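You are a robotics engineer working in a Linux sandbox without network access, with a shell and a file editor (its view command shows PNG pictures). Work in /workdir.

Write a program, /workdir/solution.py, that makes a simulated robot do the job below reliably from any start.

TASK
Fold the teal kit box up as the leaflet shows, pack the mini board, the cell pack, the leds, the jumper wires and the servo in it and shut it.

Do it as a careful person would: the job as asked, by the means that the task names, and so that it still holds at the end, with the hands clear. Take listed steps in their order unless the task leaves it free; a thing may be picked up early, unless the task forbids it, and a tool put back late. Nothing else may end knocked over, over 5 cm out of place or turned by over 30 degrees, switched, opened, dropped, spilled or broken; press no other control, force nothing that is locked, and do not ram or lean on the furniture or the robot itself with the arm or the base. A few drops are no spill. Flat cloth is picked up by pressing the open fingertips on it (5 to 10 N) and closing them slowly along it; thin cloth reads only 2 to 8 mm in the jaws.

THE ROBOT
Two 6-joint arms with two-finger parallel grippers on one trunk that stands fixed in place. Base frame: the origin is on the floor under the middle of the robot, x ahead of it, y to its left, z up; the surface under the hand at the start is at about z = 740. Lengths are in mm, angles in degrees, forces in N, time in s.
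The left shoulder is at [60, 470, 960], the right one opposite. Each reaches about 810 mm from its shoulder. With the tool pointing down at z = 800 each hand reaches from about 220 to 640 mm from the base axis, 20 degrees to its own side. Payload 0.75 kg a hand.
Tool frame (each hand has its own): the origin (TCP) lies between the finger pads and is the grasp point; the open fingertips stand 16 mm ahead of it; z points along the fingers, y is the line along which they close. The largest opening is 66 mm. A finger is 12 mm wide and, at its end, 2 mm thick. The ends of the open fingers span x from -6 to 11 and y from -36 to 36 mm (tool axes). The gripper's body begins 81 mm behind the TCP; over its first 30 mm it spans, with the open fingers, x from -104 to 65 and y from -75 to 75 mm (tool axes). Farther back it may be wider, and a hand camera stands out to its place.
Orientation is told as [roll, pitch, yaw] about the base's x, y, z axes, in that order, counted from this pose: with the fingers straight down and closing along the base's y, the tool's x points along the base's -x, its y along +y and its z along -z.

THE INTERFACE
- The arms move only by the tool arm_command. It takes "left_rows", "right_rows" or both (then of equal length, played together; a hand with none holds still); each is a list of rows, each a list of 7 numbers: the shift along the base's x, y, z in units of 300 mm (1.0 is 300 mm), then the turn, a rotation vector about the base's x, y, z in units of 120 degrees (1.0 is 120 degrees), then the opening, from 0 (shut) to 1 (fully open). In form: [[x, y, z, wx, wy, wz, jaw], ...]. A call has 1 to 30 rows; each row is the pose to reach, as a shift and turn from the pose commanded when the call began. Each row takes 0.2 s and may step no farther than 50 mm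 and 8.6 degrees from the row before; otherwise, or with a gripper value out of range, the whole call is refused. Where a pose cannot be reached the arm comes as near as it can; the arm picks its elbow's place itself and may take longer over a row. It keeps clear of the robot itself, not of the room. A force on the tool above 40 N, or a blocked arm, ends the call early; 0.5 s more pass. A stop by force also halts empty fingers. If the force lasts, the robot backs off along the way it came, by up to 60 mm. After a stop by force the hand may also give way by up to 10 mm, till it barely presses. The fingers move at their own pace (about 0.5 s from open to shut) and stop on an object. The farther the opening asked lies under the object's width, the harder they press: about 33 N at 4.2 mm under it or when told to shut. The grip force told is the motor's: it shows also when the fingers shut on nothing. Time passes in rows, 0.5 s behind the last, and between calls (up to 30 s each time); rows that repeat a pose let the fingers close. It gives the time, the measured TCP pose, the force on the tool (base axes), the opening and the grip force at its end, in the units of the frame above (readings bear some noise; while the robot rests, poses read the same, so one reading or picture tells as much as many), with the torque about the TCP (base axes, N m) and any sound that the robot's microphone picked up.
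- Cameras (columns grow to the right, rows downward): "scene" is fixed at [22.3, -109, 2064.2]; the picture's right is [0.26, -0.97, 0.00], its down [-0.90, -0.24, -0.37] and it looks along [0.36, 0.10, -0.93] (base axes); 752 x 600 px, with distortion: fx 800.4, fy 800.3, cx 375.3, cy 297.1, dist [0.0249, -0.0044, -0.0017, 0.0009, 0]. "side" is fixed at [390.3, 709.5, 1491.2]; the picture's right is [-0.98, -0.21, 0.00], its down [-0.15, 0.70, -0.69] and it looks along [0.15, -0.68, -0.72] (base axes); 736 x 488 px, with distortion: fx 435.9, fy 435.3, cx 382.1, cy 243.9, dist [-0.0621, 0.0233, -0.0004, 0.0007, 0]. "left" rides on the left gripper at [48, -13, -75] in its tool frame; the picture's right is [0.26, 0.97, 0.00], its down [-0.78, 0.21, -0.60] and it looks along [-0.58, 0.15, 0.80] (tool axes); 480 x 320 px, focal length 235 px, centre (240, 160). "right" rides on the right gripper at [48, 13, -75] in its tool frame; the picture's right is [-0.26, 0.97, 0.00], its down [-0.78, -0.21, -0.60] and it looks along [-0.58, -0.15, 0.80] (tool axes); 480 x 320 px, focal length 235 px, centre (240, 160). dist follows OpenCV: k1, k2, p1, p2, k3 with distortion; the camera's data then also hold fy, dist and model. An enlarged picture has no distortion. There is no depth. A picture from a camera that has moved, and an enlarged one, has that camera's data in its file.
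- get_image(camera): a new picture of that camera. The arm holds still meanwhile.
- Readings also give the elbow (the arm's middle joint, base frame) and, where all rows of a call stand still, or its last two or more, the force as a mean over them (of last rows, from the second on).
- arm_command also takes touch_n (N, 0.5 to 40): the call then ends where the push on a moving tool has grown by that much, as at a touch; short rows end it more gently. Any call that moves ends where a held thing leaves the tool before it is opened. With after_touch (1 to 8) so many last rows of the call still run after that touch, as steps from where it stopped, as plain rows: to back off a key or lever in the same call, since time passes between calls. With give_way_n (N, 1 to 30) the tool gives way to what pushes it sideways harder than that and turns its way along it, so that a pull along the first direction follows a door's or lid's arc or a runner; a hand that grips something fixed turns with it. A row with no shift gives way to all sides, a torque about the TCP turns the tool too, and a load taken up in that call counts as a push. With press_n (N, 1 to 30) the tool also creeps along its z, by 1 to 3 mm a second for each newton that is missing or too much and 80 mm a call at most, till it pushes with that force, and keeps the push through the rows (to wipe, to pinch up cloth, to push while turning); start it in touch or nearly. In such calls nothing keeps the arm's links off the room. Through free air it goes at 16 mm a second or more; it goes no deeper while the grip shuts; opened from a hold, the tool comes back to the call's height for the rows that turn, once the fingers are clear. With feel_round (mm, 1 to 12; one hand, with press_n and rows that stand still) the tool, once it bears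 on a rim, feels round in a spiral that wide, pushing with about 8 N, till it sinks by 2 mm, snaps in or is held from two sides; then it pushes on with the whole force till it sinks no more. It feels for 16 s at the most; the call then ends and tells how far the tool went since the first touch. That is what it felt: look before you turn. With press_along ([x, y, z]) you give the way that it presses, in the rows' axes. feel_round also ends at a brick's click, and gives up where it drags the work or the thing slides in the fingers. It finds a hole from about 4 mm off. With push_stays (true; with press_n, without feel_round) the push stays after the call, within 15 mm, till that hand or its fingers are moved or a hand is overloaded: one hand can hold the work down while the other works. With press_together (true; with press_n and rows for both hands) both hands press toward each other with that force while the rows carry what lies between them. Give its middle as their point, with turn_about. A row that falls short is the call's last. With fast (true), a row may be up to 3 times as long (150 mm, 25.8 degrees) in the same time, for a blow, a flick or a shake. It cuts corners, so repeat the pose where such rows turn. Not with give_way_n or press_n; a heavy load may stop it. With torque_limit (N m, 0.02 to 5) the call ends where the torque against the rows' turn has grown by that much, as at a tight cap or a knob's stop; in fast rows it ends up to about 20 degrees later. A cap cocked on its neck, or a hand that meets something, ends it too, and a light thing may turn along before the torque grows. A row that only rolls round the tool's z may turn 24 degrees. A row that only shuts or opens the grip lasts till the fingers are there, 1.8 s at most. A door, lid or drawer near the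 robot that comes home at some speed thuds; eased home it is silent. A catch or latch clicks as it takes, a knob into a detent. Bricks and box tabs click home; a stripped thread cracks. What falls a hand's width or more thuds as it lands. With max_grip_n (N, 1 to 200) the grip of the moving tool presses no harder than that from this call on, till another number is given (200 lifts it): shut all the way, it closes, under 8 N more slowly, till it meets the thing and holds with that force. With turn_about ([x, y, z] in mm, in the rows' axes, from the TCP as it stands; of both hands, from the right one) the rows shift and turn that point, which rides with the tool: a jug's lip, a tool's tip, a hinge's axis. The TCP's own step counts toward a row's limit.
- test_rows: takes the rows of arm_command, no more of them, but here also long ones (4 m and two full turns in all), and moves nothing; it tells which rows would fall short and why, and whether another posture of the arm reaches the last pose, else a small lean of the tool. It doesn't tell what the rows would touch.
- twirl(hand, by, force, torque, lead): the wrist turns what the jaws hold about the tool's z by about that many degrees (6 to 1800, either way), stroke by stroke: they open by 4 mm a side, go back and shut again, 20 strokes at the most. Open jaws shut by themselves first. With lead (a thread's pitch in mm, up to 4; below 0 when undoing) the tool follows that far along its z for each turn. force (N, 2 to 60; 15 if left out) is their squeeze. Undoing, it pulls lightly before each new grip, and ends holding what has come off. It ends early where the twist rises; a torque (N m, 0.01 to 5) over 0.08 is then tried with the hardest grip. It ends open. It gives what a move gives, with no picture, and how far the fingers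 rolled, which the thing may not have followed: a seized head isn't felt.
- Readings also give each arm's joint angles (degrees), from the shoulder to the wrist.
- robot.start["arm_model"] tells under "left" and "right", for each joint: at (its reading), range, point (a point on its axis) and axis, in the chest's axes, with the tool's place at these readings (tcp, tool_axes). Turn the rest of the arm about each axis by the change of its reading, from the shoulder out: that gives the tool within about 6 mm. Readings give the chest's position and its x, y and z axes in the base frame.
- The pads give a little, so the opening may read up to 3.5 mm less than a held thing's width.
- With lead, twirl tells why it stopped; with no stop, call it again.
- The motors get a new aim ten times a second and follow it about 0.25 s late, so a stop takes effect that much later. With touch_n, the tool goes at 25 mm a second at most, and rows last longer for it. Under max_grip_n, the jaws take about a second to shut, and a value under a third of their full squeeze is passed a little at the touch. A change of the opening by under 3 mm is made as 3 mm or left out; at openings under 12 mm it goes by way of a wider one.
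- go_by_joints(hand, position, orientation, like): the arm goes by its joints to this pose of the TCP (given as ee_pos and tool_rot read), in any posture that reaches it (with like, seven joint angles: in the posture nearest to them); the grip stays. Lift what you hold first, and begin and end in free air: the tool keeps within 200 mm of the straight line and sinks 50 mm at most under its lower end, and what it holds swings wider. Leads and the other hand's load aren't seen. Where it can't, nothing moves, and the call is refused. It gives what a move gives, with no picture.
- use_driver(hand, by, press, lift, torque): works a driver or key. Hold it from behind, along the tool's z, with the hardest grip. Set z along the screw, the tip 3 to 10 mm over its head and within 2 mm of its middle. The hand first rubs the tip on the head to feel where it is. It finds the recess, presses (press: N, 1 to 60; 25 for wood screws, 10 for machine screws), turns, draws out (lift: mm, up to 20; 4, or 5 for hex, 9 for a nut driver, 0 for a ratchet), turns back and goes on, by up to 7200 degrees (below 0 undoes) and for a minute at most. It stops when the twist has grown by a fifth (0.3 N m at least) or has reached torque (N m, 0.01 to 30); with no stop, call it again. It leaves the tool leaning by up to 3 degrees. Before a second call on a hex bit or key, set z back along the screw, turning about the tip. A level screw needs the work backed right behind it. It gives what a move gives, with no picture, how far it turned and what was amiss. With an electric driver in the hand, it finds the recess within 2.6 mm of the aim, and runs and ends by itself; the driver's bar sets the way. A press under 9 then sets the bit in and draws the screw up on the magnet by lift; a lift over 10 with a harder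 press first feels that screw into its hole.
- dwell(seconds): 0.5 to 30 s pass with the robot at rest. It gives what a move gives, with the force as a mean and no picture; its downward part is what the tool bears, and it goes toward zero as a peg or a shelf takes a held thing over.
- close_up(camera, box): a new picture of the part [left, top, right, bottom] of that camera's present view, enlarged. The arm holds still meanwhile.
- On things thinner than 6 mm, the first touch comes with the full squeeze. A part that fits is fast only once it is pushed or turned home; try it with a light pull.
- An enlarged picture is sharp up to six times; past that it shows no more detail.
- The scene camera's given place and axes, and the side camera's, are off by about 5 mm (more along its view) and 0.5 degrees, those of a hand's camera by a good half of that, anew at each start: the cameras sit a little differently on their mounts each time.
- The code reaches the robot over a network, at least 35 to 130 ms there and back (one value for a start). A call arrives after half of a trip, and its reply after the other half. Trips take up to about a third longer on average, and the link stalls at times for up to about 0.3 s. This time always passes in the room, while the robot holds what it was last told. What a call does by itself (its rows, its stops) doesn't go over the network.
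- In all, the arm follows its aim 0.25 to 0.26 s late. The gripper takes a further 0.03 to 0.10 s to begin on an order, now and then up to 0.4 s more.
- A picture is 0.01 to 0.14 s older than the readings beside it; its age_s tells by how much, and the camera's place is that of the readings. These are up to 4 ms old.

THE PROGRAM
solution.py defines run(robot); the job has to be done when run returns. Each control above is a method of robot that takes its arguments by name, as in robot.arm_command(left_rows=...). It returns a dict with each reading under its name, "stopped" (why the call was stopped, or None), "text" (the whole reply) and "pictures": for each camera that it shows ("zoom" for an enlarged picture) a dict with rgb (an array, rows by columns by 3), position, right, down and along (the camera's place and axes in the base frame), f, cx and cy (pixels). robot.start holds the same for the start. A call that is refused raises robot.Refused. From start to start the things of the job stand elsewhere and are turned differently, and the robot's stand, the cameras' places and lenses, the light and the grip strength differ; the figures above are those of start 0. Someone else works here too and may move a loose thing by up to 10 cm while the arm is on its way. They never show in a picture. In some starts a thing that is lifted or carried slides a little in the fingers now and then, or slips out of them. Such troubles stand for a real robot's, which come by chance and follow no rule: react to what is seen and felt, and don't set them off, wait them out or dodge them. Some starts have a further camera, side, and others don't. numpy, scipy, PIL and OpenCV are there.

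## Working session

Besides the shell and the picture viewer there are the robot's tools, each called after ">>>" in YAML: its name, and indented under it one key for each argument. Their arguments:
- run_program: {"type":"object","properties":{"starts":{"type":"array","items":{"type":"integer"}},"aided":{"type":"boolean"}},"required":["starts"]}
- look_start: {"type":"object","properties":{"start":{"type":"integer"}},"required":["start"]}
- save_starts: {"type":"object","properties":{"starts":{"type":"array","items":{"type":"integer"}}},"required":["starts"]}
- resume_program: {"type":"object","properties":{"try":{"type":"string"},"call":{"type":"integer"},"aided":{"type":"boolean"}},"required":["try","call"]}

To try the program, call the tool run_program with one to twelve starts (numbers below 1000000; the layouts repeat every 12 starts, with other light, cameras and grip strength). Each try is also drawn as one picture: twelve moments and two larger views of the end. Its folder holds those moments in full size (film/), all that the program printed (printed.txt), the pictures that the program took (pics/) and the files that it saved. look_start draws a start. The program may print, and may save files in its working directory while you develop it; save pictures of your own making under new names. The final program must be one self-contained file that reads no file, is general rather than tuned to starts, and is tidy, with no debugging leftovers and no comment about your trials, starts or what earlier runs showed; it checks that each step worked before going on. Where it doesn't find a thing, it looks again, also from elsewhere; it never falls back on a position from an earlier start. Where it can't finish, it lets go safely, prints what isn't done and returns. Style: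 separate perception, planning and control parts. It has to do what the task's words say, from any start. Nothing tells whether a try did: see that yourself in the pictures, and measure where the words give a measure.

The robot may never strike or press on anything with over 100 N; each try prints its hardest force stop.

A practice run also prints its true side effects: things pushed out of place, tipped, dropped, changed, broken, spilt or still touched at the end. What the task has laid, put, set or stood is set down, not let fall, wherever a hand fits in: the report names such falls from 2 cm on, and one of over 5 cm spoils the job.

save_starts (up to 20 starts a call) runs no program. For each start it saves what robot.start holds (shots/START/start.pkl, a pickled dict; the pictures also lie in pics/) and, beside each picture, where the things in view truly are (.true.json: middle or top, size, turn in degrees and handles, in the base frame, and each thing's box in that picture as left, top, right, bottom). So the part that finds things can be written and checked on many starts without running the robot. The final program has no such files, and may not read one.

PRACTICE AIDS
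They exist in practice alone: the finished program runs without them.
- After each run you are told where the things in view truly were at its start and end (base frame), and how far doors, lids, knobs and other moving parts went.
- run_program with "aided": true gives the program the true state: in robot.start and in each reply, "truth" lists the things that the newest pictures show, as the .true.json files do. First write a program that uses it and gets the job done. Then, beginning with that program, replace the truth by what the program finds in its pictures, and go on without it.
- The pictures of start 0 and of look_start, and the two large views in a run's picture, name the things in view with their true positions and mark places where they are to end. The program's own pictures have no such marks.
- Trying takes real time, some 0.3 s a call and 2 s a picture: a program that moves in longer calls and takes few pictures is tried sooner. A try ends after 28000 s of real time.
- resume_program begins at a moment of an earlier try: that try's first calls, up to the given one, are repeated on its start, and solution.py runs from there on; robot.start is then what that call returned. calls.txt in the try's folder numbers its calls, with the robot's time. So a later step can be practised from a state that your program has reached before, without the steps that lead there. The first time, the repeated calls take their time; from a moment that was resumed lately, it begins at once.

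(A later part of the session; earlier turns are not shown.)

>>> run_program:
  starts: [4]
  aided: true

```text
start 4: the program ran to its end; ended at 3 s after 8 calls; force stops 0; side effects: none; picture: runs/002_start4/film.png
truly, at the start (base frame, mm): teal kit box middle [438.0, 108.0, 741.0], turned 13.0 degrees; mini board middle [393.0, -211.0, 748.0], turned -26.0 degrees; teal kit box inside top [437.0, 110.0, 743.0], turned 13.0 degrees; cell pack middle [513.0, -192.0, 748.0], turned -170.0 degrees; leds middle [639.0, -224.0, 748.0], turned 82.0 degrees; jumper wires middle [629.0, -72.0, 748.0], turned -138.0 degrees; servo middle [306.0, -224.0, 749.0], turned -157.0 degrees; teal kit box left side middle [320.0, 81.0, 741.0], turned to 0.0 degrees (shut 90.0, open 0.0); teal kit box left back ear middle [296.0, 185.0, 741.0], turned to 0.0 degrees (shut 90.0, open 0.0); teal kit box inner wall middle [478.0, -62.0, 741.0], turned to -0.0 degrees (shut 90.0, open 0.0); teal kit box back wall middle [412.0, 216.0, 741.0], turned to -0.0 degrees (shut 90.0, open 0.0); teal kit box left front ear middle [346.0, -24.0, 741.0], turned to -0.0 degrees (shut 90.0, open 0.0); teal kit box wall top middle [471.0, -31.0, 741.0], turned to -0.0 degrees (shut 90.0, open 0.0); teal kit box front wall middle [463.0, 1.0, 741.0], turned to -0.0 degrees (shut 90.0, open 0.0); teal kit box left lid wing middle [281.0, 297.0, 741.0], turned to 0.0 degrees (shut 90.0, open 0.0); teal kit box lid middle [388.0, 319.0, 741.0], turned to 0.0 degrees (shut 90.0, open 0.0)
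truly, at the end (base frame, mm): teal kit box middle [438.0, 108.0, 741.0], turned 13.0 degrees; mini board middle [393.0, -211.0, 748.0], turned -26.0 degrees; teal kit box inside top [437.0, 110.0, 743.0], turned 13.0 degrees; cell pack middle [513.0, -192.0, 748.0], turned -170.0 degrees; leds middle [639.0, -224.0, 748.0], turned 82.0 degrees; jumper wires middle [629.0, -72.0, 748.0], turned -138.0 degrees; servo middle [306.0, -224.0, 749.0], turned -157.0 degrees; purple keycap middle [345.0, 542.0, 746.0], turned -92.0 degrees; orange keycap middle [345.0, 492.0, 746.0], turned -87.0 degrees; green keycap middle [345.0, 592.0, 746.0], turned -88.0 degrees; blue keycap middle [397.0, 542.0, 746.0], turned -94.0 degrees; red keycap middle [397.0, 492.0, 746.0], turned -90.0 degrees; white keycap middle [397.0, 592.0, 746.0], turned -96.0 degrees; teal kit box inner wall middle [478.0, -62.0, 741.0], turned to -0.0 degrees (shut 90.0, open 0.0); yellow keycap middle [449.0, 542.0, 746.0], turned -83.0 degrees; teal kit box left front ear middle [346.0, -24.0, 741.0], turned to -0.0 degrees (shut 90.0, open 0.0)
truly, parts that move: teal kit box left side turns from 90 (shut) to 0 (open) degrees: 0 at the start, 0 to 0 on the way, 0 at the end; teal kit box left back ear turns from 90 (shut) to 0 (open) degrees: 0 at the start, 0 to 0 on the way, 0 at the end; teal kit box inner wall turns from 90 (shut) to 0 (open) degrees: -0 at the start, -0 to -0 on the way, -0 at the end; teal kit box back wall turns from 90 (shut) to 0 (open) degrees: -0 at the start, -0 to -0 on the way, -0 at the end; teal kit box left front ear turns from 90 (shut) to 0 (open) degrees: -0 at the start, -0 to -0 on the way, -0 at the end; teal kit box wall top turns from 90 (shut) to 0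 (open) degrees: -0 at the start, -0 to -0 on the way, -0 at the end; teal kit box front wall turns from 90 (shut) to 0 (open) degrees: -0 at the start, -0 to -0 on the way, -0 at the end; teal kit box left lid wing turns from 90 (shut) to 0 (open) degrees: 0 at the start, 0 to 0 on the way, 0 at the end
393.0, -211.0, 748.0], "size": [72.0, 44.0, 17.0], "yaw": -26.0, "tilt": 0, "foot_top_z": [740.0, 757.0]}, {"name": "teal kit box inside", "top": [437.0, 110.0, 743.0], "size": [156.0, 126.0], "yaw": 13.0}, {"name": "cell pack", "centre": [513.0, -192.0, 748.0], "size": [54.0, 32.0, 16.0], "yaw": -170.0, "tilt": 0, "foot_top_z": [740.0, 756.0]}, {"name": "leds", "centre": [639.0, -224.0, 748.0], "size": [48.0, 34.0, 17.0], "yaw": 82.0, "tilt": 0, "foot_top_z": [740.0, 757.0]}, {"name": "jumper wires", "centre": [629.0, -72.0, 748.0], "size": [70.0, 30.0, 16.0], "yaw": -138.0, "tilt": 0, "foot_top_z": [740.0, 756.0]}, {"name": "servo", "centre": [306.0, -224.0, 749.0], "size": [44.0, 36.0, 18.0], "yaw": -157.0, "tilt": 0, "foot_top_z": [740.0, 758.0]}, {"name": "purple keycap", "centre": [345.0, 542.0, 746.0], "size": [18.0, 18.0, 12.0], "yaw": -92.0, "tilt": 0, "foot_top_z": [740.0, 752.0]}, {"name": "orange keycap", "centre": [345.0, 492.0, 746.0], "size": [18.0, 18.0, 12.0], "yaw": -87.0, "tilt": 0, "foot_top_z": [740.0, 752.0]}, {"name": "green keycap", "centre": [345.0, 592.0, 746.0], "size": [18.0, 18.0, 12.0], "yaw": -88.0, "tilt": 0, "foot_top_z": [740.0, 752.0]}, {"name": "blue keycap", "centre": [397.0, 542.0, 746.0], "size": [18.0, 18.0, 12.0], "yaw": -94.0, "tilt": 0, "foot_top_z": [740.0, 752.0]}, {"name": "red keycap", "centre": [397.0, 492.0, 746.0], "size": [18.0, 18.0, 12.0], "yaw": -90.0, "tilt": 0, "foot_top_z": [740.0, 752.0]}, {"name": "white keycap",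 "centre": [397.0, 592.0, 746.0], "size": [18.0, 18.0, 12.0], "yaw": -96.0, "tilt": 0, "foot_top_z": [740.0, 752.0]}, {"name": "teal kit box inner wall", "centre": [478.0, -62.0, 741.0], "handles": [[483.0, -82.0, 741.0]], "moves": "turns", "axis": [-0.97, -0.23, 0.0], "pivot": [472.0, -34.0, 741.0], "now": -0.0, "shut_open": [90.0, 0.0]}, {"name": "yellow keycap", "centre": [449.0, 542.0, 746.0], "size": [18.0, 18.0, 12.0], "yaw": -83.0, "tilt": 0, "foot_top_z": [740.0, 752.0]}, {"name": "teal kit box left front ear", "centre": [346.0, -24.0, 741.0], "handles": [[362.0, -43.0, 741.0]], "moves": "turns", "axis": [-0.97, -0.23, 0.0], "pivot": [338.0, 4.0, 741.0], "now": -0.0, "shut_open": [90.0, 0.0]}]
2.52 times; it has an f, cx and cy of its own
(599, 752, 3) {'position': array([ 185.8,  -72.9, 1790.5]), 'right': array([ 0.2106, -0.9776,  0.    ]), 'down': array([-0.9523, -0.2051, -0.2259]), 'along': array([ 0.2208,  0.0476, -0.9742]), 'f': 1303.0, 'cx': 614.5, 'cy': 342.0, 'age_s': 0.06}
```

```bash
cd /workdir; ls -R runs/002_start4; cat runs/002_start4/printed.txt | cut -c1-600; cat runs/002_start4/calls.txt
```

```text
runs/002_start4:
calls.txt
film
film.png
pics
printed.txt
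solution.py

runs/002_start4/film:
00_0s.png
01_0s.png
02_0s.png
03_3s.png
04_3s.png
05_3s.png
06_3s.png
07_3s.png
08_3s.png
09_3s.png
10_3s.png
11_3s.png

runs/002_start4/pics:
000_left.json
000_left.png
000_right.json
000_right.png
000_scene.json
000_scene.png
000_side.json
000_side.png
002_scene.json
002_scene.png
003_zoom.json
003_zoom.png
004_zoom.json
004_zoom.png
005_zoom.json
005_zoom.png
006_zoom.json
006_zoom.png
007_zoom.json
007_zoom.png
008_zoom.json
008_zoom.png
[{"name": "teal kit box", "centre": [438.0, 108.0, 741.0], "size": [183.0, 163.0, 3.0], "yaw": 13.0, "tilt": 0, "foot_top_z": [740.0, 743.0]}, {"name": "mini board", "centre": [393.0, -211.0, 748.0], "size": [72.0, 44.0, 17.0], "yaw": -26.0, "tilt": 0, "foot_top_z": [740.0, 757.0]}, {"name": "teal kit box inside", "top": [437.0, 110.0, 743.0], "size": [156.0, 126.0], "yaw": 13.0}, {"name": "cell pack", "centre": [513.0, -192.0, 748.0], "size": [54.0, 32.0, 16.0], "yaw": -170.0, "tilt": 0, "foot_top_z": [740.0, 756.0]}, {"name": "leds", "centre": [639.0, -224.0, 748.0], "size": [48.0, 34.0, 17.
time_s: 3.0
left_ee_pos: [331.4, 534.0, 1053.0]
left_tool_rot: [-0.4, 1.3, -0.2]
left_ft_force: [-4.2, -0.4, -3.2]
left_torque: [-0.05, 0.03, 0.04]
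left_width: 66.1
left_gripper_force: 0.1
left_joint angles: [-13.3, -14.3, 0.0, 106.7, 0.1, 88.9, -13.6]
left_elbow: [43.9, 466.0, 1265.0]
right_ee_pos: [365.2, -268.7, 967.4]
right_tool_rot: [-0.7, 0.9, 0.2]
right_ft_force: [1.0, -0.2, 0.7]
right_torque: [0.0, -0.08, 0.0]
right_width: 66.1
right_gripper_force: 0.2
right_joint angles: [33.5, 4.4, 0.0, 102.5, 0.0, 74.3, 33.2]
right_elbow: [129.1, -424.0, 1254.0]
left joints allow a turn about the tool's z of: [160.0, -180.0]
chest position: [-0.1, 0.0, 959.9]
chest axes: [[1.0, 0.0, 0.0], [0.0, 1.0, 0.0], [0.0, 0.0, 1.0]]
dict_keys(['stopped', 'text', 'time_s', 'left_ee_pos', 'left_tool_rot', 'left_ft_force', 'left_torque', 'left_width', 'left_gripper_force', 'left_joint angles', 'left_elbow', 'right_ee_pos', 'right_tool_rot', 'right_ft_force', 'right_torque', 'right_width', 'right_gripper_force', 'right_joint angles', 'right_elbow', "left joints allow a turn about the tool's z of", 'chest position', 'chest axes', 'truth', 'pictures']) dict_keys([])
taken
[{"name": "teal kit box", "centre": [438.0, 108.0, 741.0], "size": [183.0, 163.0, 3.0], "yaw": 13.0, "tilt": 0, "foot_top_z": [740.0, 743.0]}, {"name": "mini board", "centre": [393.0, -211.0, 748.0], "size": [72.0, 44.0, 17.0], "yaw": -26.0, "tilt": 0, "foot_top_z": [740.0, 757.0]}, {"name": "teal kit box inside", "top": [437.0, 110.0, 743.0], "size": [156.0, 126.0], "yaw": 13.0}, {"name": "cell pack", "centre": [513.0, -192.0, 748.0], "size": [54.0, 32.0, 16.0], "yaw": -170.0, "tilt": 0, "foot_top_z": [740.0, 756.0]}, {"name": "leds", "centre": [639.0, -224.0, 748.0], "size": [48.0, 34.0, 17.
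2.52 times; it has an f, cx and cy of its own
(599, 752, 3) {'position': array([ 185.8,  -72.9, 1790.5]), 'right': array([ 0.2106, -0.9776,  0.    ]), 'down': array([-0.9523, -0.2051, -0.2259]), 'along': array([ 0.2208,  0.0476, -0.9742]), 'f': 1303.0, 'cx': 614.5, 'cy': 342.0, 'age_s': 0.06}
1 3.0 s arm_command
2 3.0 s get_image
3 3.1 s close_up
4 3.1 s close_up
5 3.2 s close_up
6 3.2 s close_up
7 3.3 s close_up
8 3.3 s close_up
```

View /workdir/runs/002_start4/film.png

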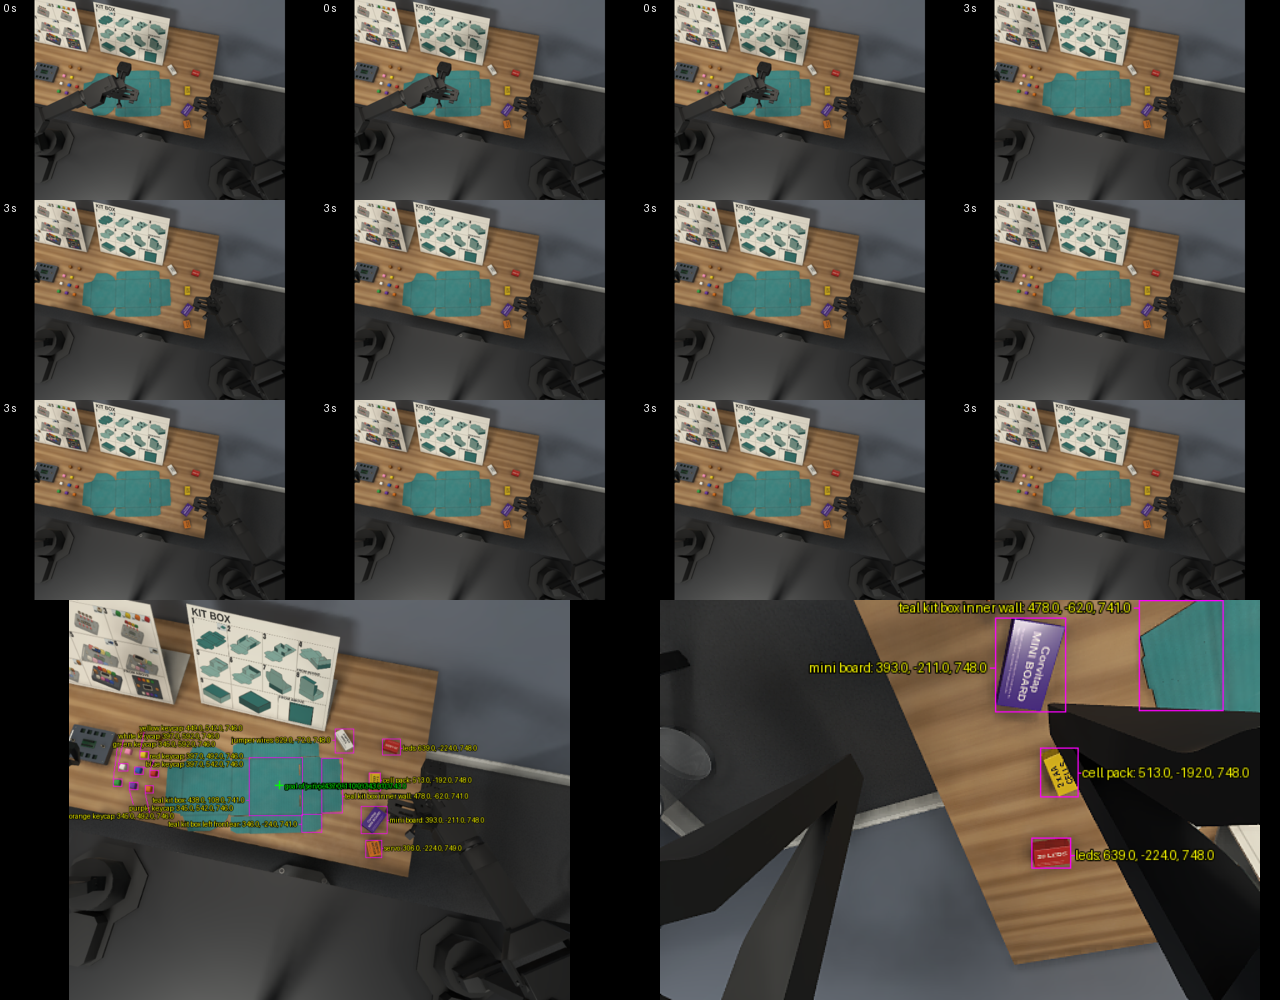

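```bash
cd /workdir/runs/002_start4/pics; python3 -c "
from PIL import Image
W=Image.new('RGB',(1504,1200))
for j in range(4):
    W.paste(Image.open(f'00{4+j}_zoom.png'),((j%2)*752,(j//2)*600))
W.save('/tmp/a.png')"
```

```text
(no output)
```

View /tmp/a.png

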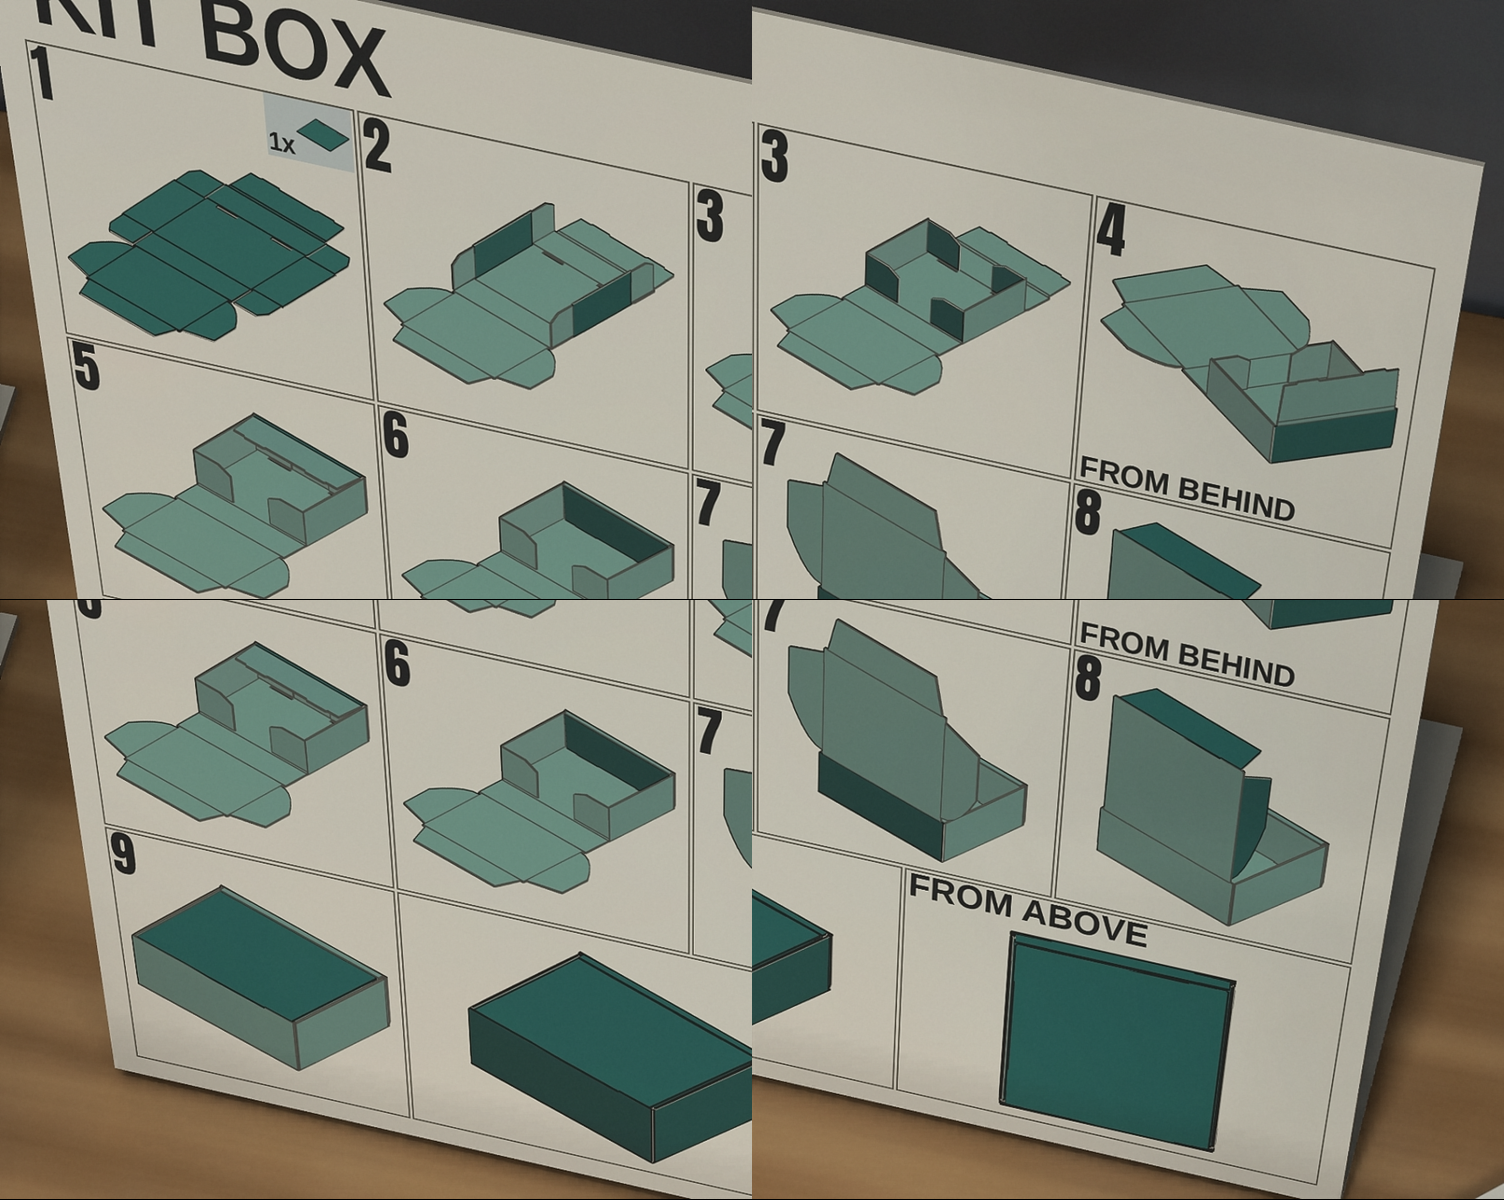

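View /workdir/runs/002_start4/pics/008_zoom.png

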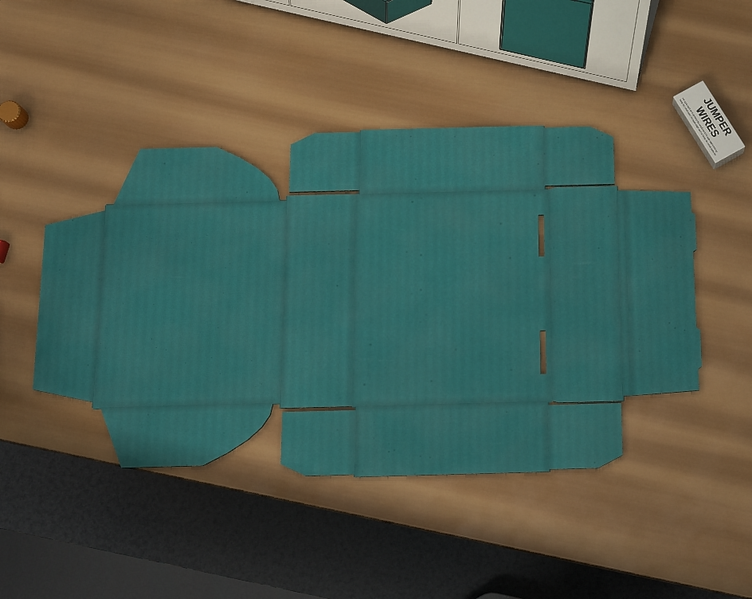

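```bash
cd /workdir; pip list 2>/dev/null | head -30; mkdir -p dev
cat > solution.py <<'E'
import json, numpy as np, os, sys
def proj(p,P):
    d=np.array(P)-p['position']
    return np.array([p['cx']+p['f']*(d@p['right'])/(d@p['along']),p['cy']+p['f']*(d@p['down'])/(d@p['along'])])
def run(robot):
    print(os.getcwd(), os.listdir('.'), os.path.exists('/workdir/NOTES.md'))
    b=[t for t in robot.start['truth'] if t['name']=='teal kit box'][0]
    a=np.radians(b['yaw']); c=np.array(b['centre']); U=np.array([np.cos(a),np.sin(a),0]); V=np.array([-np.sin(a),np.cos(a),0])
    r=robot.arm_command(left_rows=[[-(i+1)*4/300,(i+1)*45/300,0,0,0,0,1] for i in range(14)])
    r=robot.get_image(camera='scene'); p=r['pictures']['scene']
    T={}
    for v in [-140,0,150,290]:
      for u in [-85,85]:
        q=proj(p,c+u*U+v*V)
        r=robot.close_up(camera='scene',box=[int(q[0]-70),int(q[1]-56),int(q[0]+70),int(q[1]+56)])
        for t in r['truth']: T[t['name']]=t
    r=robot.get_image(camera='left')
    for t in r['truth']: T[t['name']]=t
    r=robot.get_image(camera='side')
    for t in r['truth']: T[t['name']]=t
    for n,t in T.items():
        if 'teal' in n and 'pivot' in t:
            f=lambda P:np.round([(np.array(P)-c)@U,(np.array(P)-c)@V,P[2]],1).tolist()
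            print(n,'c',f(t['centre']),'piv',f(t['pivot']),'ax',t['axis'],'h',[f(h) for h in t.get('handles',[])],t['shut_open'])
        else: print(t)
E
```

```text
(no output)
```

>>> run_program:
  starts: [1]
  aided: true

```text
start 1: the program ran to its end; ended at 5 s after 12 calls; force stops 0; side effects: none; picture: runs/003_start1/film.png
truly, at the start (base frame, mm): teal kit box middle [393.0, 57.0, 741.0], turned 0.0 degrees; mini board middle [374.0, -249.0, 748.0], turned 89.0 degrees; teal kit box inside top [393.0, 58.0, 743.0], turned 0.0 degrees; cell pack middle [541.0, -192.0, 748.0], turned -86.0 degrees; leds middle [306.0, -263.0, 748.0], turned -120.0 degrees; jumper wires middle [489.0, -269.0, 748.0], turned -23.0 degrees; servo middle [565.0, -290.0, 749.0], turned 101.0 degrees; teal kit box left front ear middle [271.0, -50.0, 741.0], turned to -0.0 degrees (shut 90.0, open 0.0); teal kit box left side middle [272.0, 58.0, 741.0], turned to 0.0 degrees (shut 90.0, open 0.0); teal kit box front wall middle [392.0, -54.0, 741.0], turned to -0.0 degrees (shut 90.0, open 0.0); teal kit box wall top middle [392.0, -87.0, 741.0], turned to -0.0 degrees (shut 90.0, open 0.0); teal kit box inner wall middle [391.0, -118.0, 741.0], turned to -0.0 degrees (shut 90.0, open 0.0); teal kit box left back ear middle [273.0, 165.0, 741.0], turned to 0.0 degrees (shut 90.0, open 0.0); teal kit box back wall middle [394.0, 167.0, 741.0], turned to -0.0 degrees (shut 90.0, open 0.0); teal kit box right front ear middle [512.0, -52.0, 741.0], turned to -0.0 degrees (shut 90.0, open 0.0); teal kit box right side middle [513.0, 56.0, 741.0], turned to -0.0 degrees (shut 90.0, open 0.0)
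truly, at the end (base frame, mm): teal kit box middle [393.0, 57.0, 741.0], turned 0.0 degrees; mini board middle [374.0, -249.0, 748.0], turned 89.0 degrees; teal kit box inside top [393.0, 58.0, 743.0], turned 0.0 degrees; cell pack middle [541.0, -192.0, 748.0], turned -86.0 degrees; leds middle [306.0, -263.0, 748.0], turned -120.0 degrees; jumper wires middle [489.0, -269.0, 748.0], turned -23.0 degrees; servo middle [565.0, -290.0, 749.0], turned 101.0 degrees; green keycap middle [295.0, 542.0, 746.0], turned -88.0 degrees; white keycap middle [347.0, 542.0, 746.0], turned -96.0 degrees; purple keycap middle [295.0, 492.0, 746.0], turned -92.0 degrees; keypad case middle [395.0, 662.0, 757.0], turned -90.0 degrees; blue keycap middle [347.0, 492.0, 746.0], turned -94.0 degrees; pink keycap middle [399.0, 542.0, 746.0], turned -89.0 degrees; orange keycap middle [295.0, 442.0, 746.0], turned -87.0 degrees; yellow keycap middle [399.0, 492.0, 746.0], turned -83.0 degrees; red keycap middle [347.0, 442.0, 746.0], turned -90.0 degrees
truly, parts that move: teal kit box left front ear turns from 90 (shut) to 0 (open) degrees: -0 at the start, -0 to -0 on the way, -0 at the end; teal kit box left side turns from 90 (shut) to 0 (open) degrees: 0 at the start, 0 to 0 on the way, 0 at the end; teal kit box front wall turns from 90 (shut) to 0 (open) degrees: -0 at the start, -0 to -0 on the way, -0 at the end; teal kit box wall top turns from 90 (shut) to 0 (open) degrees: -0 at the start, -0 to -0 on the way, -0 at the end; teal kit box inner wall turns from 90 (shut) to 0 (open) degrees: -0 at the start, -0 to -0 on the way, -0 at the end; teal kit box left back ear turns from 90 (shut) to 0 (open) degrees: 0 at the start, 0 to 0 on the way, 0 at the end; teal kit box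 back wall turns from 90 (shut) to 0 (open) degrees: -0 at the start, -0 to -0 on the way, -0 at the end; teal kit box right front ear turns from 90 (shut) to 0 (open) degrees: -0 at the start, -0 to -0 on the way, -0 at the end
/workdir/runs/003_start1 ['.link', 'solution.py', 'printed.txt', 'pics'] True
{'name': 'teal kit box', 'centre': [393.0, 57.0, 741.0], 'size': [183.0, 163.0, 3.0], 'yaw': 0.0, 'tilt': 0, 'foot_top_z': [740.0, 743.0]}
{'name': 'mini board', 'centre': [374.0, -249.0, 748.0], 'size': [72.0, 44.0, 17.0], 'yaw': 89.0, 'tilt': 0, 'foot_top_z': [740.0, 757.0]}
{'name': 'teal kit box inside', 'top': [393.0, 58.0, 743.0], 'size': [156.0, 126.0], 'yaw': 0.0}
{'name': 'cell pack', 'centre': [541.0, -192.0, 748.0], 'size': [54.0, 32.0, 16.0], 'yaw': -86.0, 'tilt': 0, 'foot_top_z': [740.0, 756.0]}
{'name': 'leds', 'centre': [306.0, -263.0, 748.0], 'size': [48.0, 34.0, 17.0], 'yaw': -120.0, 'tilt': 0, 'foot_top_z': [740.0, 757.0]}
{'name': 'jumper wires', 'centre': [489.0, -269.0, 748.0], 'size': [70.0, 30.0, 16.0], 'yaw': -23.0, 'tilt': 0, 'foot_top_z': [740.0, 756.0]}
{'name': 'servo', 'centre': [565.0, -290.0, 749.0], 'size': [44.0, 36.0, 18.0], 'yaw': 101.0, 'tilt': 0, 'foot_top_z': [740.0, 758.0]}
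{'name': 'green keycap', 'centre': [295.0, 542.0, 746.0], 'size': [18.0, 18.0, 12.0], 'yaw': -88.0, 'tilt': 0, 'foot_top_z': [740.0, 752.0]}
{'name': 'white keycap', 'centre': [347.0, 542.0, 746.0], 'size': [18.0, 18.0, 12.0], 'yaw': -96.0, 'tilt': 0, 'foot_top_z': [740.0, 752.0]}
{'name': 'purple keycap', 'centre': [295.0, 492.0, 746.0], 'size': [18.0, 18.0, 12.0], 'yaw': -92.0, 'tilt': 0, 'foot_top_z': [740.0, 752.0]}
{'name': 'keypad case', 'centre': [395.0, 662.0, 757.0], 'size': [136.0, 108.0, 34.0], 'yaw': -90.0, 'tilt': 0, 'foot_top_z': [740.0, 774.0]}
{'name': 'blue keycap', 'centre': [347.0, 492.0, 746.0], 'size': [18.0, 18.0, 12.0], 'yaw': -94.0, 'tilt': 0, 'foot_top_z': [740.0, 752.0]}
{'name': 'pink keycap', 'centre': [399.0, 542.0, 746.0], 'size': [18.0, 18.0, 12.0], 'yaw': -89.0, 'tilt': 0, 'foot_top_z': [740.0, 752.0]}
{'name': 'orange keycap', 'centre': [295.0, 442.0, 746.0], 'size': [18.0, 18.0, 12.0], 'yaw': -87.0, 'tilt': 0, 'foot_top_z': [740.0, 752.0]}
{'name': 'yellow keycap', 'centre': [399.0, 492.0, 746.0], 'size': [18.0, 18.0, 12.0], 'yaw': -83.0, 'tilt': 0, 'foot_top_z': [740.0, 752.0]}
{'name': 'red keycap', 'centre': [347.0, 442.0, 746.0], 'size': [18.0, 18.0, 12.0], 'yaw': -90.0, 'tilt': 0, 'foot_top_z': [740.0, 752.0]}
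```

```bash
cd /workdir; cat > dev/geo.py <<'E'
import json,pickle,numpy as np,glob,collections
D=collections.defaultdict(list)
for i in range(12):
    T={}
    for f in glob.glob(f'shots/{i}/pics/*.true.json'):
        for t in json.load(open(f))['things']: T[t['name']]=t
    b=T['teal kit box'];c=np.array(b['centre'])
    a=np.radians(b['yaw'])
    if 'teal kit box inner wall' in T:
        d=c-np.array(T['teal kit box inner wall']['centre']); a=np.arctan2(-d[0],d[1])
    U=np.array([np.cos(a),np.sin(a),0]); V=np.array([-np.sin(a),np.cos(a),0])
    f=lambda P:[(np.array(P)-c)@U,(np.array(P)-c)@V]
    for n,t in T.items():
        if 'pivot' in t: D[n].append(f(t['centre'])+f(t['pivot'])+(f(t['handles'][0]) if 'handles' in t else [0,0]))
for n,v in D.items(): print(n,len(v),np.round(np.mean(v,0),1))
E
python3 dev/geo.py
cat > dev/rect.py <<'E'
import json,numpy as np,cv2,glob
# mosaic of zooms, rectified onto the card's top plane
s=3.0
us=np.arange(-170,170,1/s); vs=np.arange(-230,370,1/s)
UU,VV=np.meshgrid(us,vs,indexing='ij')
c=np.array([393,57,743.])
P=np.stack([c[0]-UU,c[1]-VV*-1,np.full_like(UU,743)],-1)
acc=np.zeros(UU.shape+(3,));w=np.zeros(UU.shape)
for f in sorted(glob.glob('runs/003_start1/pics/*zoom.png')):
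    p=json.load(open(f[:-3]+'json'));im=cv2.imread(f)
    d=P-np.array(p['position'])
    z=d@np.array(p['along']);x=p['cx']+p['f']*(d@np.array(p['right']))/z;y=p['cy']+p['f']*(d@np.array(p['down']))/z
    r=cv2.remap(im,x.astype('f4'),y.astype('f4'),cv2.INTER_LINEAR)
    m=(x>1)&(y>1)&(x<im.shape[1]-2)&(y<im.shape[0]-2)
    acc+=r*m[...,None];w+=m
out=(acc/np.maximum(w,1)[...,None]).astype('u1')
cv2.imwrite('/tmp/rect.png',out[:,::-1])
E
python3 dev/rect.py
```

```text
teal kit box left side 12 [-1.208e+02  1.000e-01 -9.150e+01 -1.000e-01  0.000e+00  0.000e+00]
teal kit box left front ear 12 [-120.5 -107.6 -121.3  -78.1 -109.1 -130.1]
teal kit box front wall 12 [-1.000e-01 -1.106e+02  1.000e-01 -8.150e+01  0.000e+00  0.000e+00]
teal kit box left back ear 12 [-120.4  107.6 -121.5   78.3 -109.1  130.1]
teal kit box wall top 12 [  -0.2 -143.1   -0.  -139.6    0.     0. ]
teal kit box back wall 12 [-1.000e-01  1.108e+02  1.000e-01  8.160e+01  0.000e+00  0.000e+00]
teal kit box inner wall 11 [   0.  -175.1   -0.  -146.5   -0.  -195.7]
teal kit box right side 9 [ 1.206e+02 -1.000e-01  9.150e+01 -2.000e-01  0.000e+00  0.000e+00]
teal kit box right front ear 8 [ 120.5 -107.5  121.3  -78.2  116.2 -130.2]
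teal kit box left lid wing 4 [-109.8  219.7  -87.3  216.2 -129.4  233.8]
teal kit box lid 3 [-1.000e-01  2.163e+02 -1.000e-01  1.396e+02  0.000e+00  0.000e+00]
teal kit box right back ear 1 [120.  107.4 121.1  78.3 115.5 130.3]
```

View /tmp/rect.png

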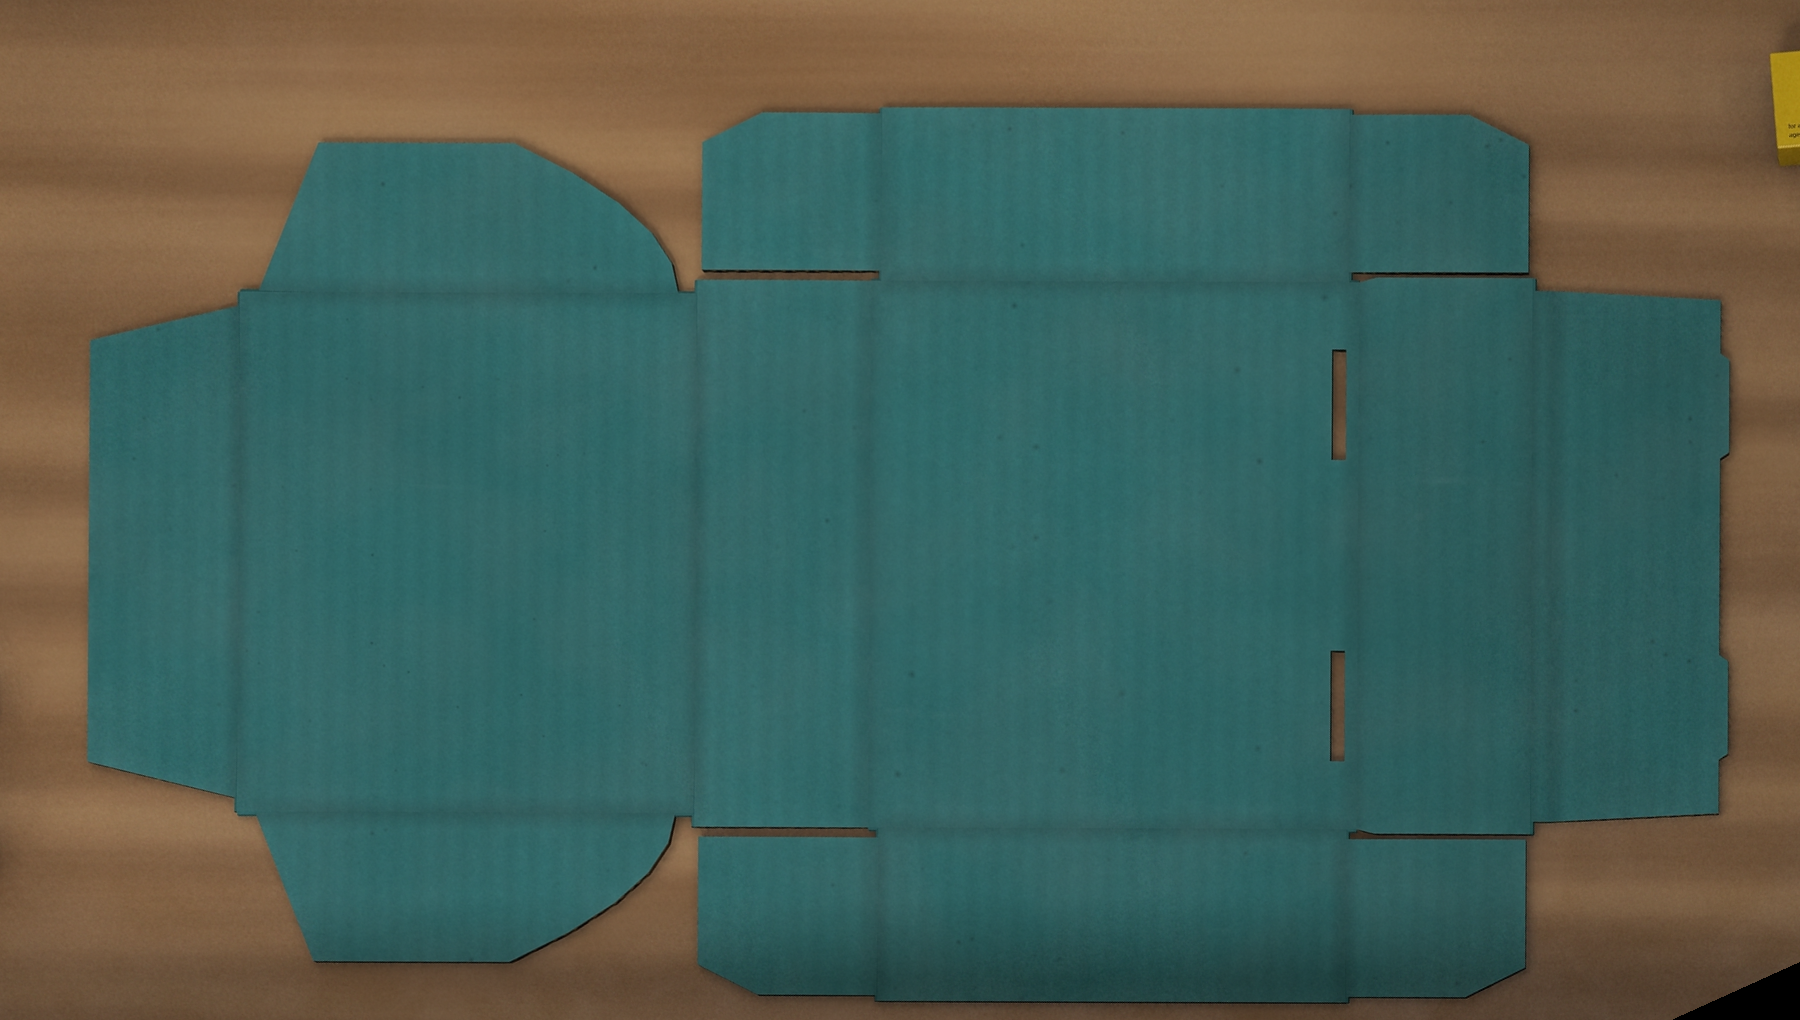

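```bash
cd /workdir
cat > dev/lib.py <<'E'
import json, numpy as np
from scipy.spatial.transform import Rotation as Rot, Slerp
np.set_printoptions(precision=1,suppress=True,linewidth=200)
R0=np.diag([-1.,1,-1]); Z=np.array([0,0,1.])
def rpy(a): return Rot.from_euler('xyz',a,degrees=True).as_matrix()@R0
def to_rpy(R): return Rot.from_matrix(R@R0).as_euler('xyz',degrees=True)
def rot(ax,deg): return Rot.from_rotvec(np.array(ax,float)/np.linalg.norm(ax)*np.radians(deg)).as_matrix()
def unit(v): v=np.array(v,float); return v/np.linalg.norm(v)
def frame(z,y):
    z=unit(z); y=np.array(y,float); y=unit(y-(y@z)*z); return np.stack([np.cross(y,z),y,z],1)
def proj(p,P):
    d=np.array(P)-p['position']
    return np.array([p['cx']+p['f']*(d@p['right'])/(d@p['along']),p['cy']+p['f']*(d@p['down'])/(d@p['along'])])
SHORT={'left side':'LS','right side':'RS','left front ear':'LFE','right front ear':'RFE','left back ear':'LBE','right back ear':'RBE','front wall':'FW','wall top':'WT','inner wall':'IW','back wall':'BW','lid':'LID','left lid wing':'LW','right lid wing':'RW'}
class Dev:
    def __init__(s,robot):
        s.robot=robot; s.n=0; s.T={}; s.cp={}; s.cR={}; s.jaw={}; s.pics=dict(robot.start.get('pictures',{})); s.take(robot.start)
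        for h in('left','right'):
            s.cp[h]=s.p(h); s.cR[h]=s.R(h); s.jaw[h]=min(1,s.r[h+'_width']/66)
    def take(s,r):
        if 'left_ee_pos' in r: s.r=r
        s.now={}
        for t in r.get('truth',[]): s.T[t['name']]=t; s.now[t['name']]=t
        s.pics.update({k:v for k,v in r.get('pictures',{}).items()})
        return r
    def call(s,name,**k):
        s.n+=1
        return s.take(getattr(s.robot,name)(**k))
    def p(s,h): return np.array(s.r[h+'_ee_pos'])
    def R(s,h): return rpy(s.r[h+'_tool_rot'])
    def F(s,h): return np.array(s.r[h+'_ft_force'])
    def tip(s,h,y=0): return s.p(h)+s.R(h)@np.array([0,y,16.])
    def box(s):
        b=s.T['teal kit box']; a=np.radians(b['yaw'])
        s.U=np.array([np.cos(a),np.sin(a),0]); s.V=np.array([-np.sin(a),np.cos(a),0]); s.C=np.array([b['centre'][0],b['centre'][1],740.])
    def B(s,u,v,z): return s.C+u*s.U+v*s.V+z*Z
    def D(s,u,v,z): return u*s.U+v*s.V+z*Z
    def inv(s,P): d=P-s.C; return np.array([d@s.U,d@s.V,d[2]])
    def state(s):
        b=s.T.get('teal kit box')
        if not b: return ''
        return f"box {b['centre']} y{b['yaw']} t{b['tilt']} "+' '.join(f"{SHORT.get(n[13:],n[13:])}={t['now']:.0f}" for n,t in sorted(s.now.items()) if 'now' in t and n.startswith('teal'))
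    def log(s,msg='',hs=('left','right')):
        o=f"[{s.n}] {msg}"
        for h in hs:
            o+=f" | {h[0].upper()} tip{s.inv(s.tip(h))} e{s.p(h)-s.cp[h]} F{s.F(h)} w{s.r[h+'_width']}"
        extra=[l for l in s.r['text'].split('\n') if not l.startswith(('time_s','left_','right_','chest','left joints','right joints'))]
        print(o,'|',s.state(),s.r['stopped'] or '',' '.join(extra)[:300])
    def move(s,left=None,right=None,v=150,w=35,**k):
        """each hand: list of (tip position, R, jaw) way points (None keeps); equal lengths"""
        W={h:(x if isinstance(x,list) else [x]) for h,x in(('left',left),('right',right)) if x is not None}
        N=max(len(x) for x in W.values()); rows={h:[] for h in W}
        cur={h:(s.cp[h]+16*s.cR[h][:,2],s.cR[h],s.jaw[h]) for h in W}
        for i in range(N):
            nxt={};n=1
            for h in W:
                t=tuple(W[h][min(i,len(W[h])-1)])+(None,None)
                nxt[h]=tuple(c if x is None else x for x,c in zip(t[:3],cur[h]))
                ang=np.degrees(Rot.from_matrix(nxt[h][1]@cur[h][1].T).magnitude())
                n=max(n,int(np.ceil(np.linalg.norm(nxt[h][0]-cur[h][0])/(v*.2)-1e-6)),int(np.ceil(ang/(w*.2)-1e-6)))
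            for h in W:
                rv=Rot.from_matrix(nxt[h][1]@cur[h][1].T).as_rotvec()
                for j in range(1,n+1):
                    f=j/n; R=Rot.from_rotvec(rv*f).as_matrix()@cur[h][1]
                    rows[h].append((cur[h][0]+(nxt[h][0]-cur[h][0])*f-16*R[:,2],R,cur[h][2]+(nxt[h][2]-cur[h][2])*f))
            cur=nxt
        n=len(next(iter(rows.values())))
        for a in range(0,n,30):
            arg={}; off={h:s.cp[h]-s.p(h) for h in W}
            for h in W:
                arg[h+'_rows']=[list(map(float,np.r_[(p-s.cp[h])/300,Rot.from_matrix(R@s.cR[h].T).as_rotvec(degrees=True)/120,j])) for p,R,j in rows[h][a:a+30]]
            r=s.call('arm_command',**arg,**k)
            for h in W:
                s.cp[h],s.cR[h],s.jaw[h]=rows[h][a:a+30][-1]
                if r['stopped']: s.cp[h]=s.p(h)+off[h]; s.cR[h]=s.R(h)
            if r['stopped']: break
        return r
    def ctip(s,h): return s.cp[h]+16*s.cR[h][:,2]
    def rel(s,h,d,jaw=None,**k): return s.move(**{h:(s.ctip(h)+np.array(d,float),None,jaw)},**k)
    def settle(s,h,P,n=2,tol=1):
        for i in range(n):
            e=P-s.tip(h)
            if np.linalg.norm(e)<tol: break
            s.rel(h,e)
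    def zoom(s,cam,P,mm=200):
        p=s.pics[cam]; q=proj(p,P); hw=mm/2*p['f']/((P-p['position'])@p['along']); H,Wd=p['rgb'].shape[:2]; hh=hw*H/Wd
        x=np.clip(q[0],hw,Wd-hw);y=np.clip(q[1],hh,H-hh)
        r=s.call('close_up',camera=cam,box=[int(x-hw),int(y-hh),int(x+hw),int(y+hh)])
        return r['pictures']['zoom']
E
cat > dev/mont.py <<'E'
import sys,glob
from PIL import Image,ImageDraw
# mont.py cols width files...
c=int(sys.argv[1]);w=int(sys.argv[2]);fs=sys.argv[3:]
ims=[Image.open(f).convert('RGB') for f in fs]
ims=[i.resize((w,int(i.height*w/i.width)),Image.LANCZOS) for i in ims]
h=max(i.height for i in ims);W=Image.new('RGB',(c*w,h*((len(ims)+c-1)//c)))
for k,i in enumerate(ims):
    i=i.point(lambda x:255*(x/255)**0.65)
    ImageDraw.Draw(i).text((3,3),fs[k].split('/')[-1],fill=(255,255,0));W.paste(i,(k%c*w,k//c*h))
W.save('/tmp/a.png')
E
cat > solution.py <<'E'
import sys; sys.path.insert(0,'/workdir/dev')
from lib import *
def run(robot):
    d=Dev(robot); d.box()
    sc=d.pics['scene']['position']
    P=np.array([420,60,1000.])
    view=unit(P-sc)
    z=unit(np.cross(view,[1,0,0])); z=z if z[1]<0 else -z
    x=np.cross(z,view)
    d.move(right=(np.array([350,-450,1000.]),)); d.log('r')
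    for nm,R,j in [('face',frame(z,-x if x[0]<0 else x),1),('face shut',frame(z,-x if x[0]<0 else x),0),('side',frame(z,-view),0)]:
        d.move(left=(P,R,j)); d.log(nm,['left']); print(to_rpy(R),d.r['left_tool_rot'],d.r['left_joint angles'])
        d.zoom('scene',P-50*z,240)
    d.move(left=(d.B(0,0,120),R0,0)); d.log('down',['left'])
    d.call('get_image',camera='left')
    for dz in [-30,-30,-30,10,-10]:
        d.rel('left',[0,0,dz]); d.log('down',['left'])
    d.rel('left',[0,0,-50],touch_n=4,v=25); d.log('touch',['left'])
    d.rel('left',[0,0,0]); d.log('0',['left'])
    for i in range(5):
        d.rel('left',[0,0,-3]); d.log('-3',['left'])
    d.call('get_image',camera='left'); d.zoom('side',d.tip('left'),250)
    for i in range(4):
        d.rel('left',[0,-8,0]); d.log('drag',['left'])
    d.rel('left',[0,0,60]); d.log('up',['left'])
E
```

```text
(no output)
```

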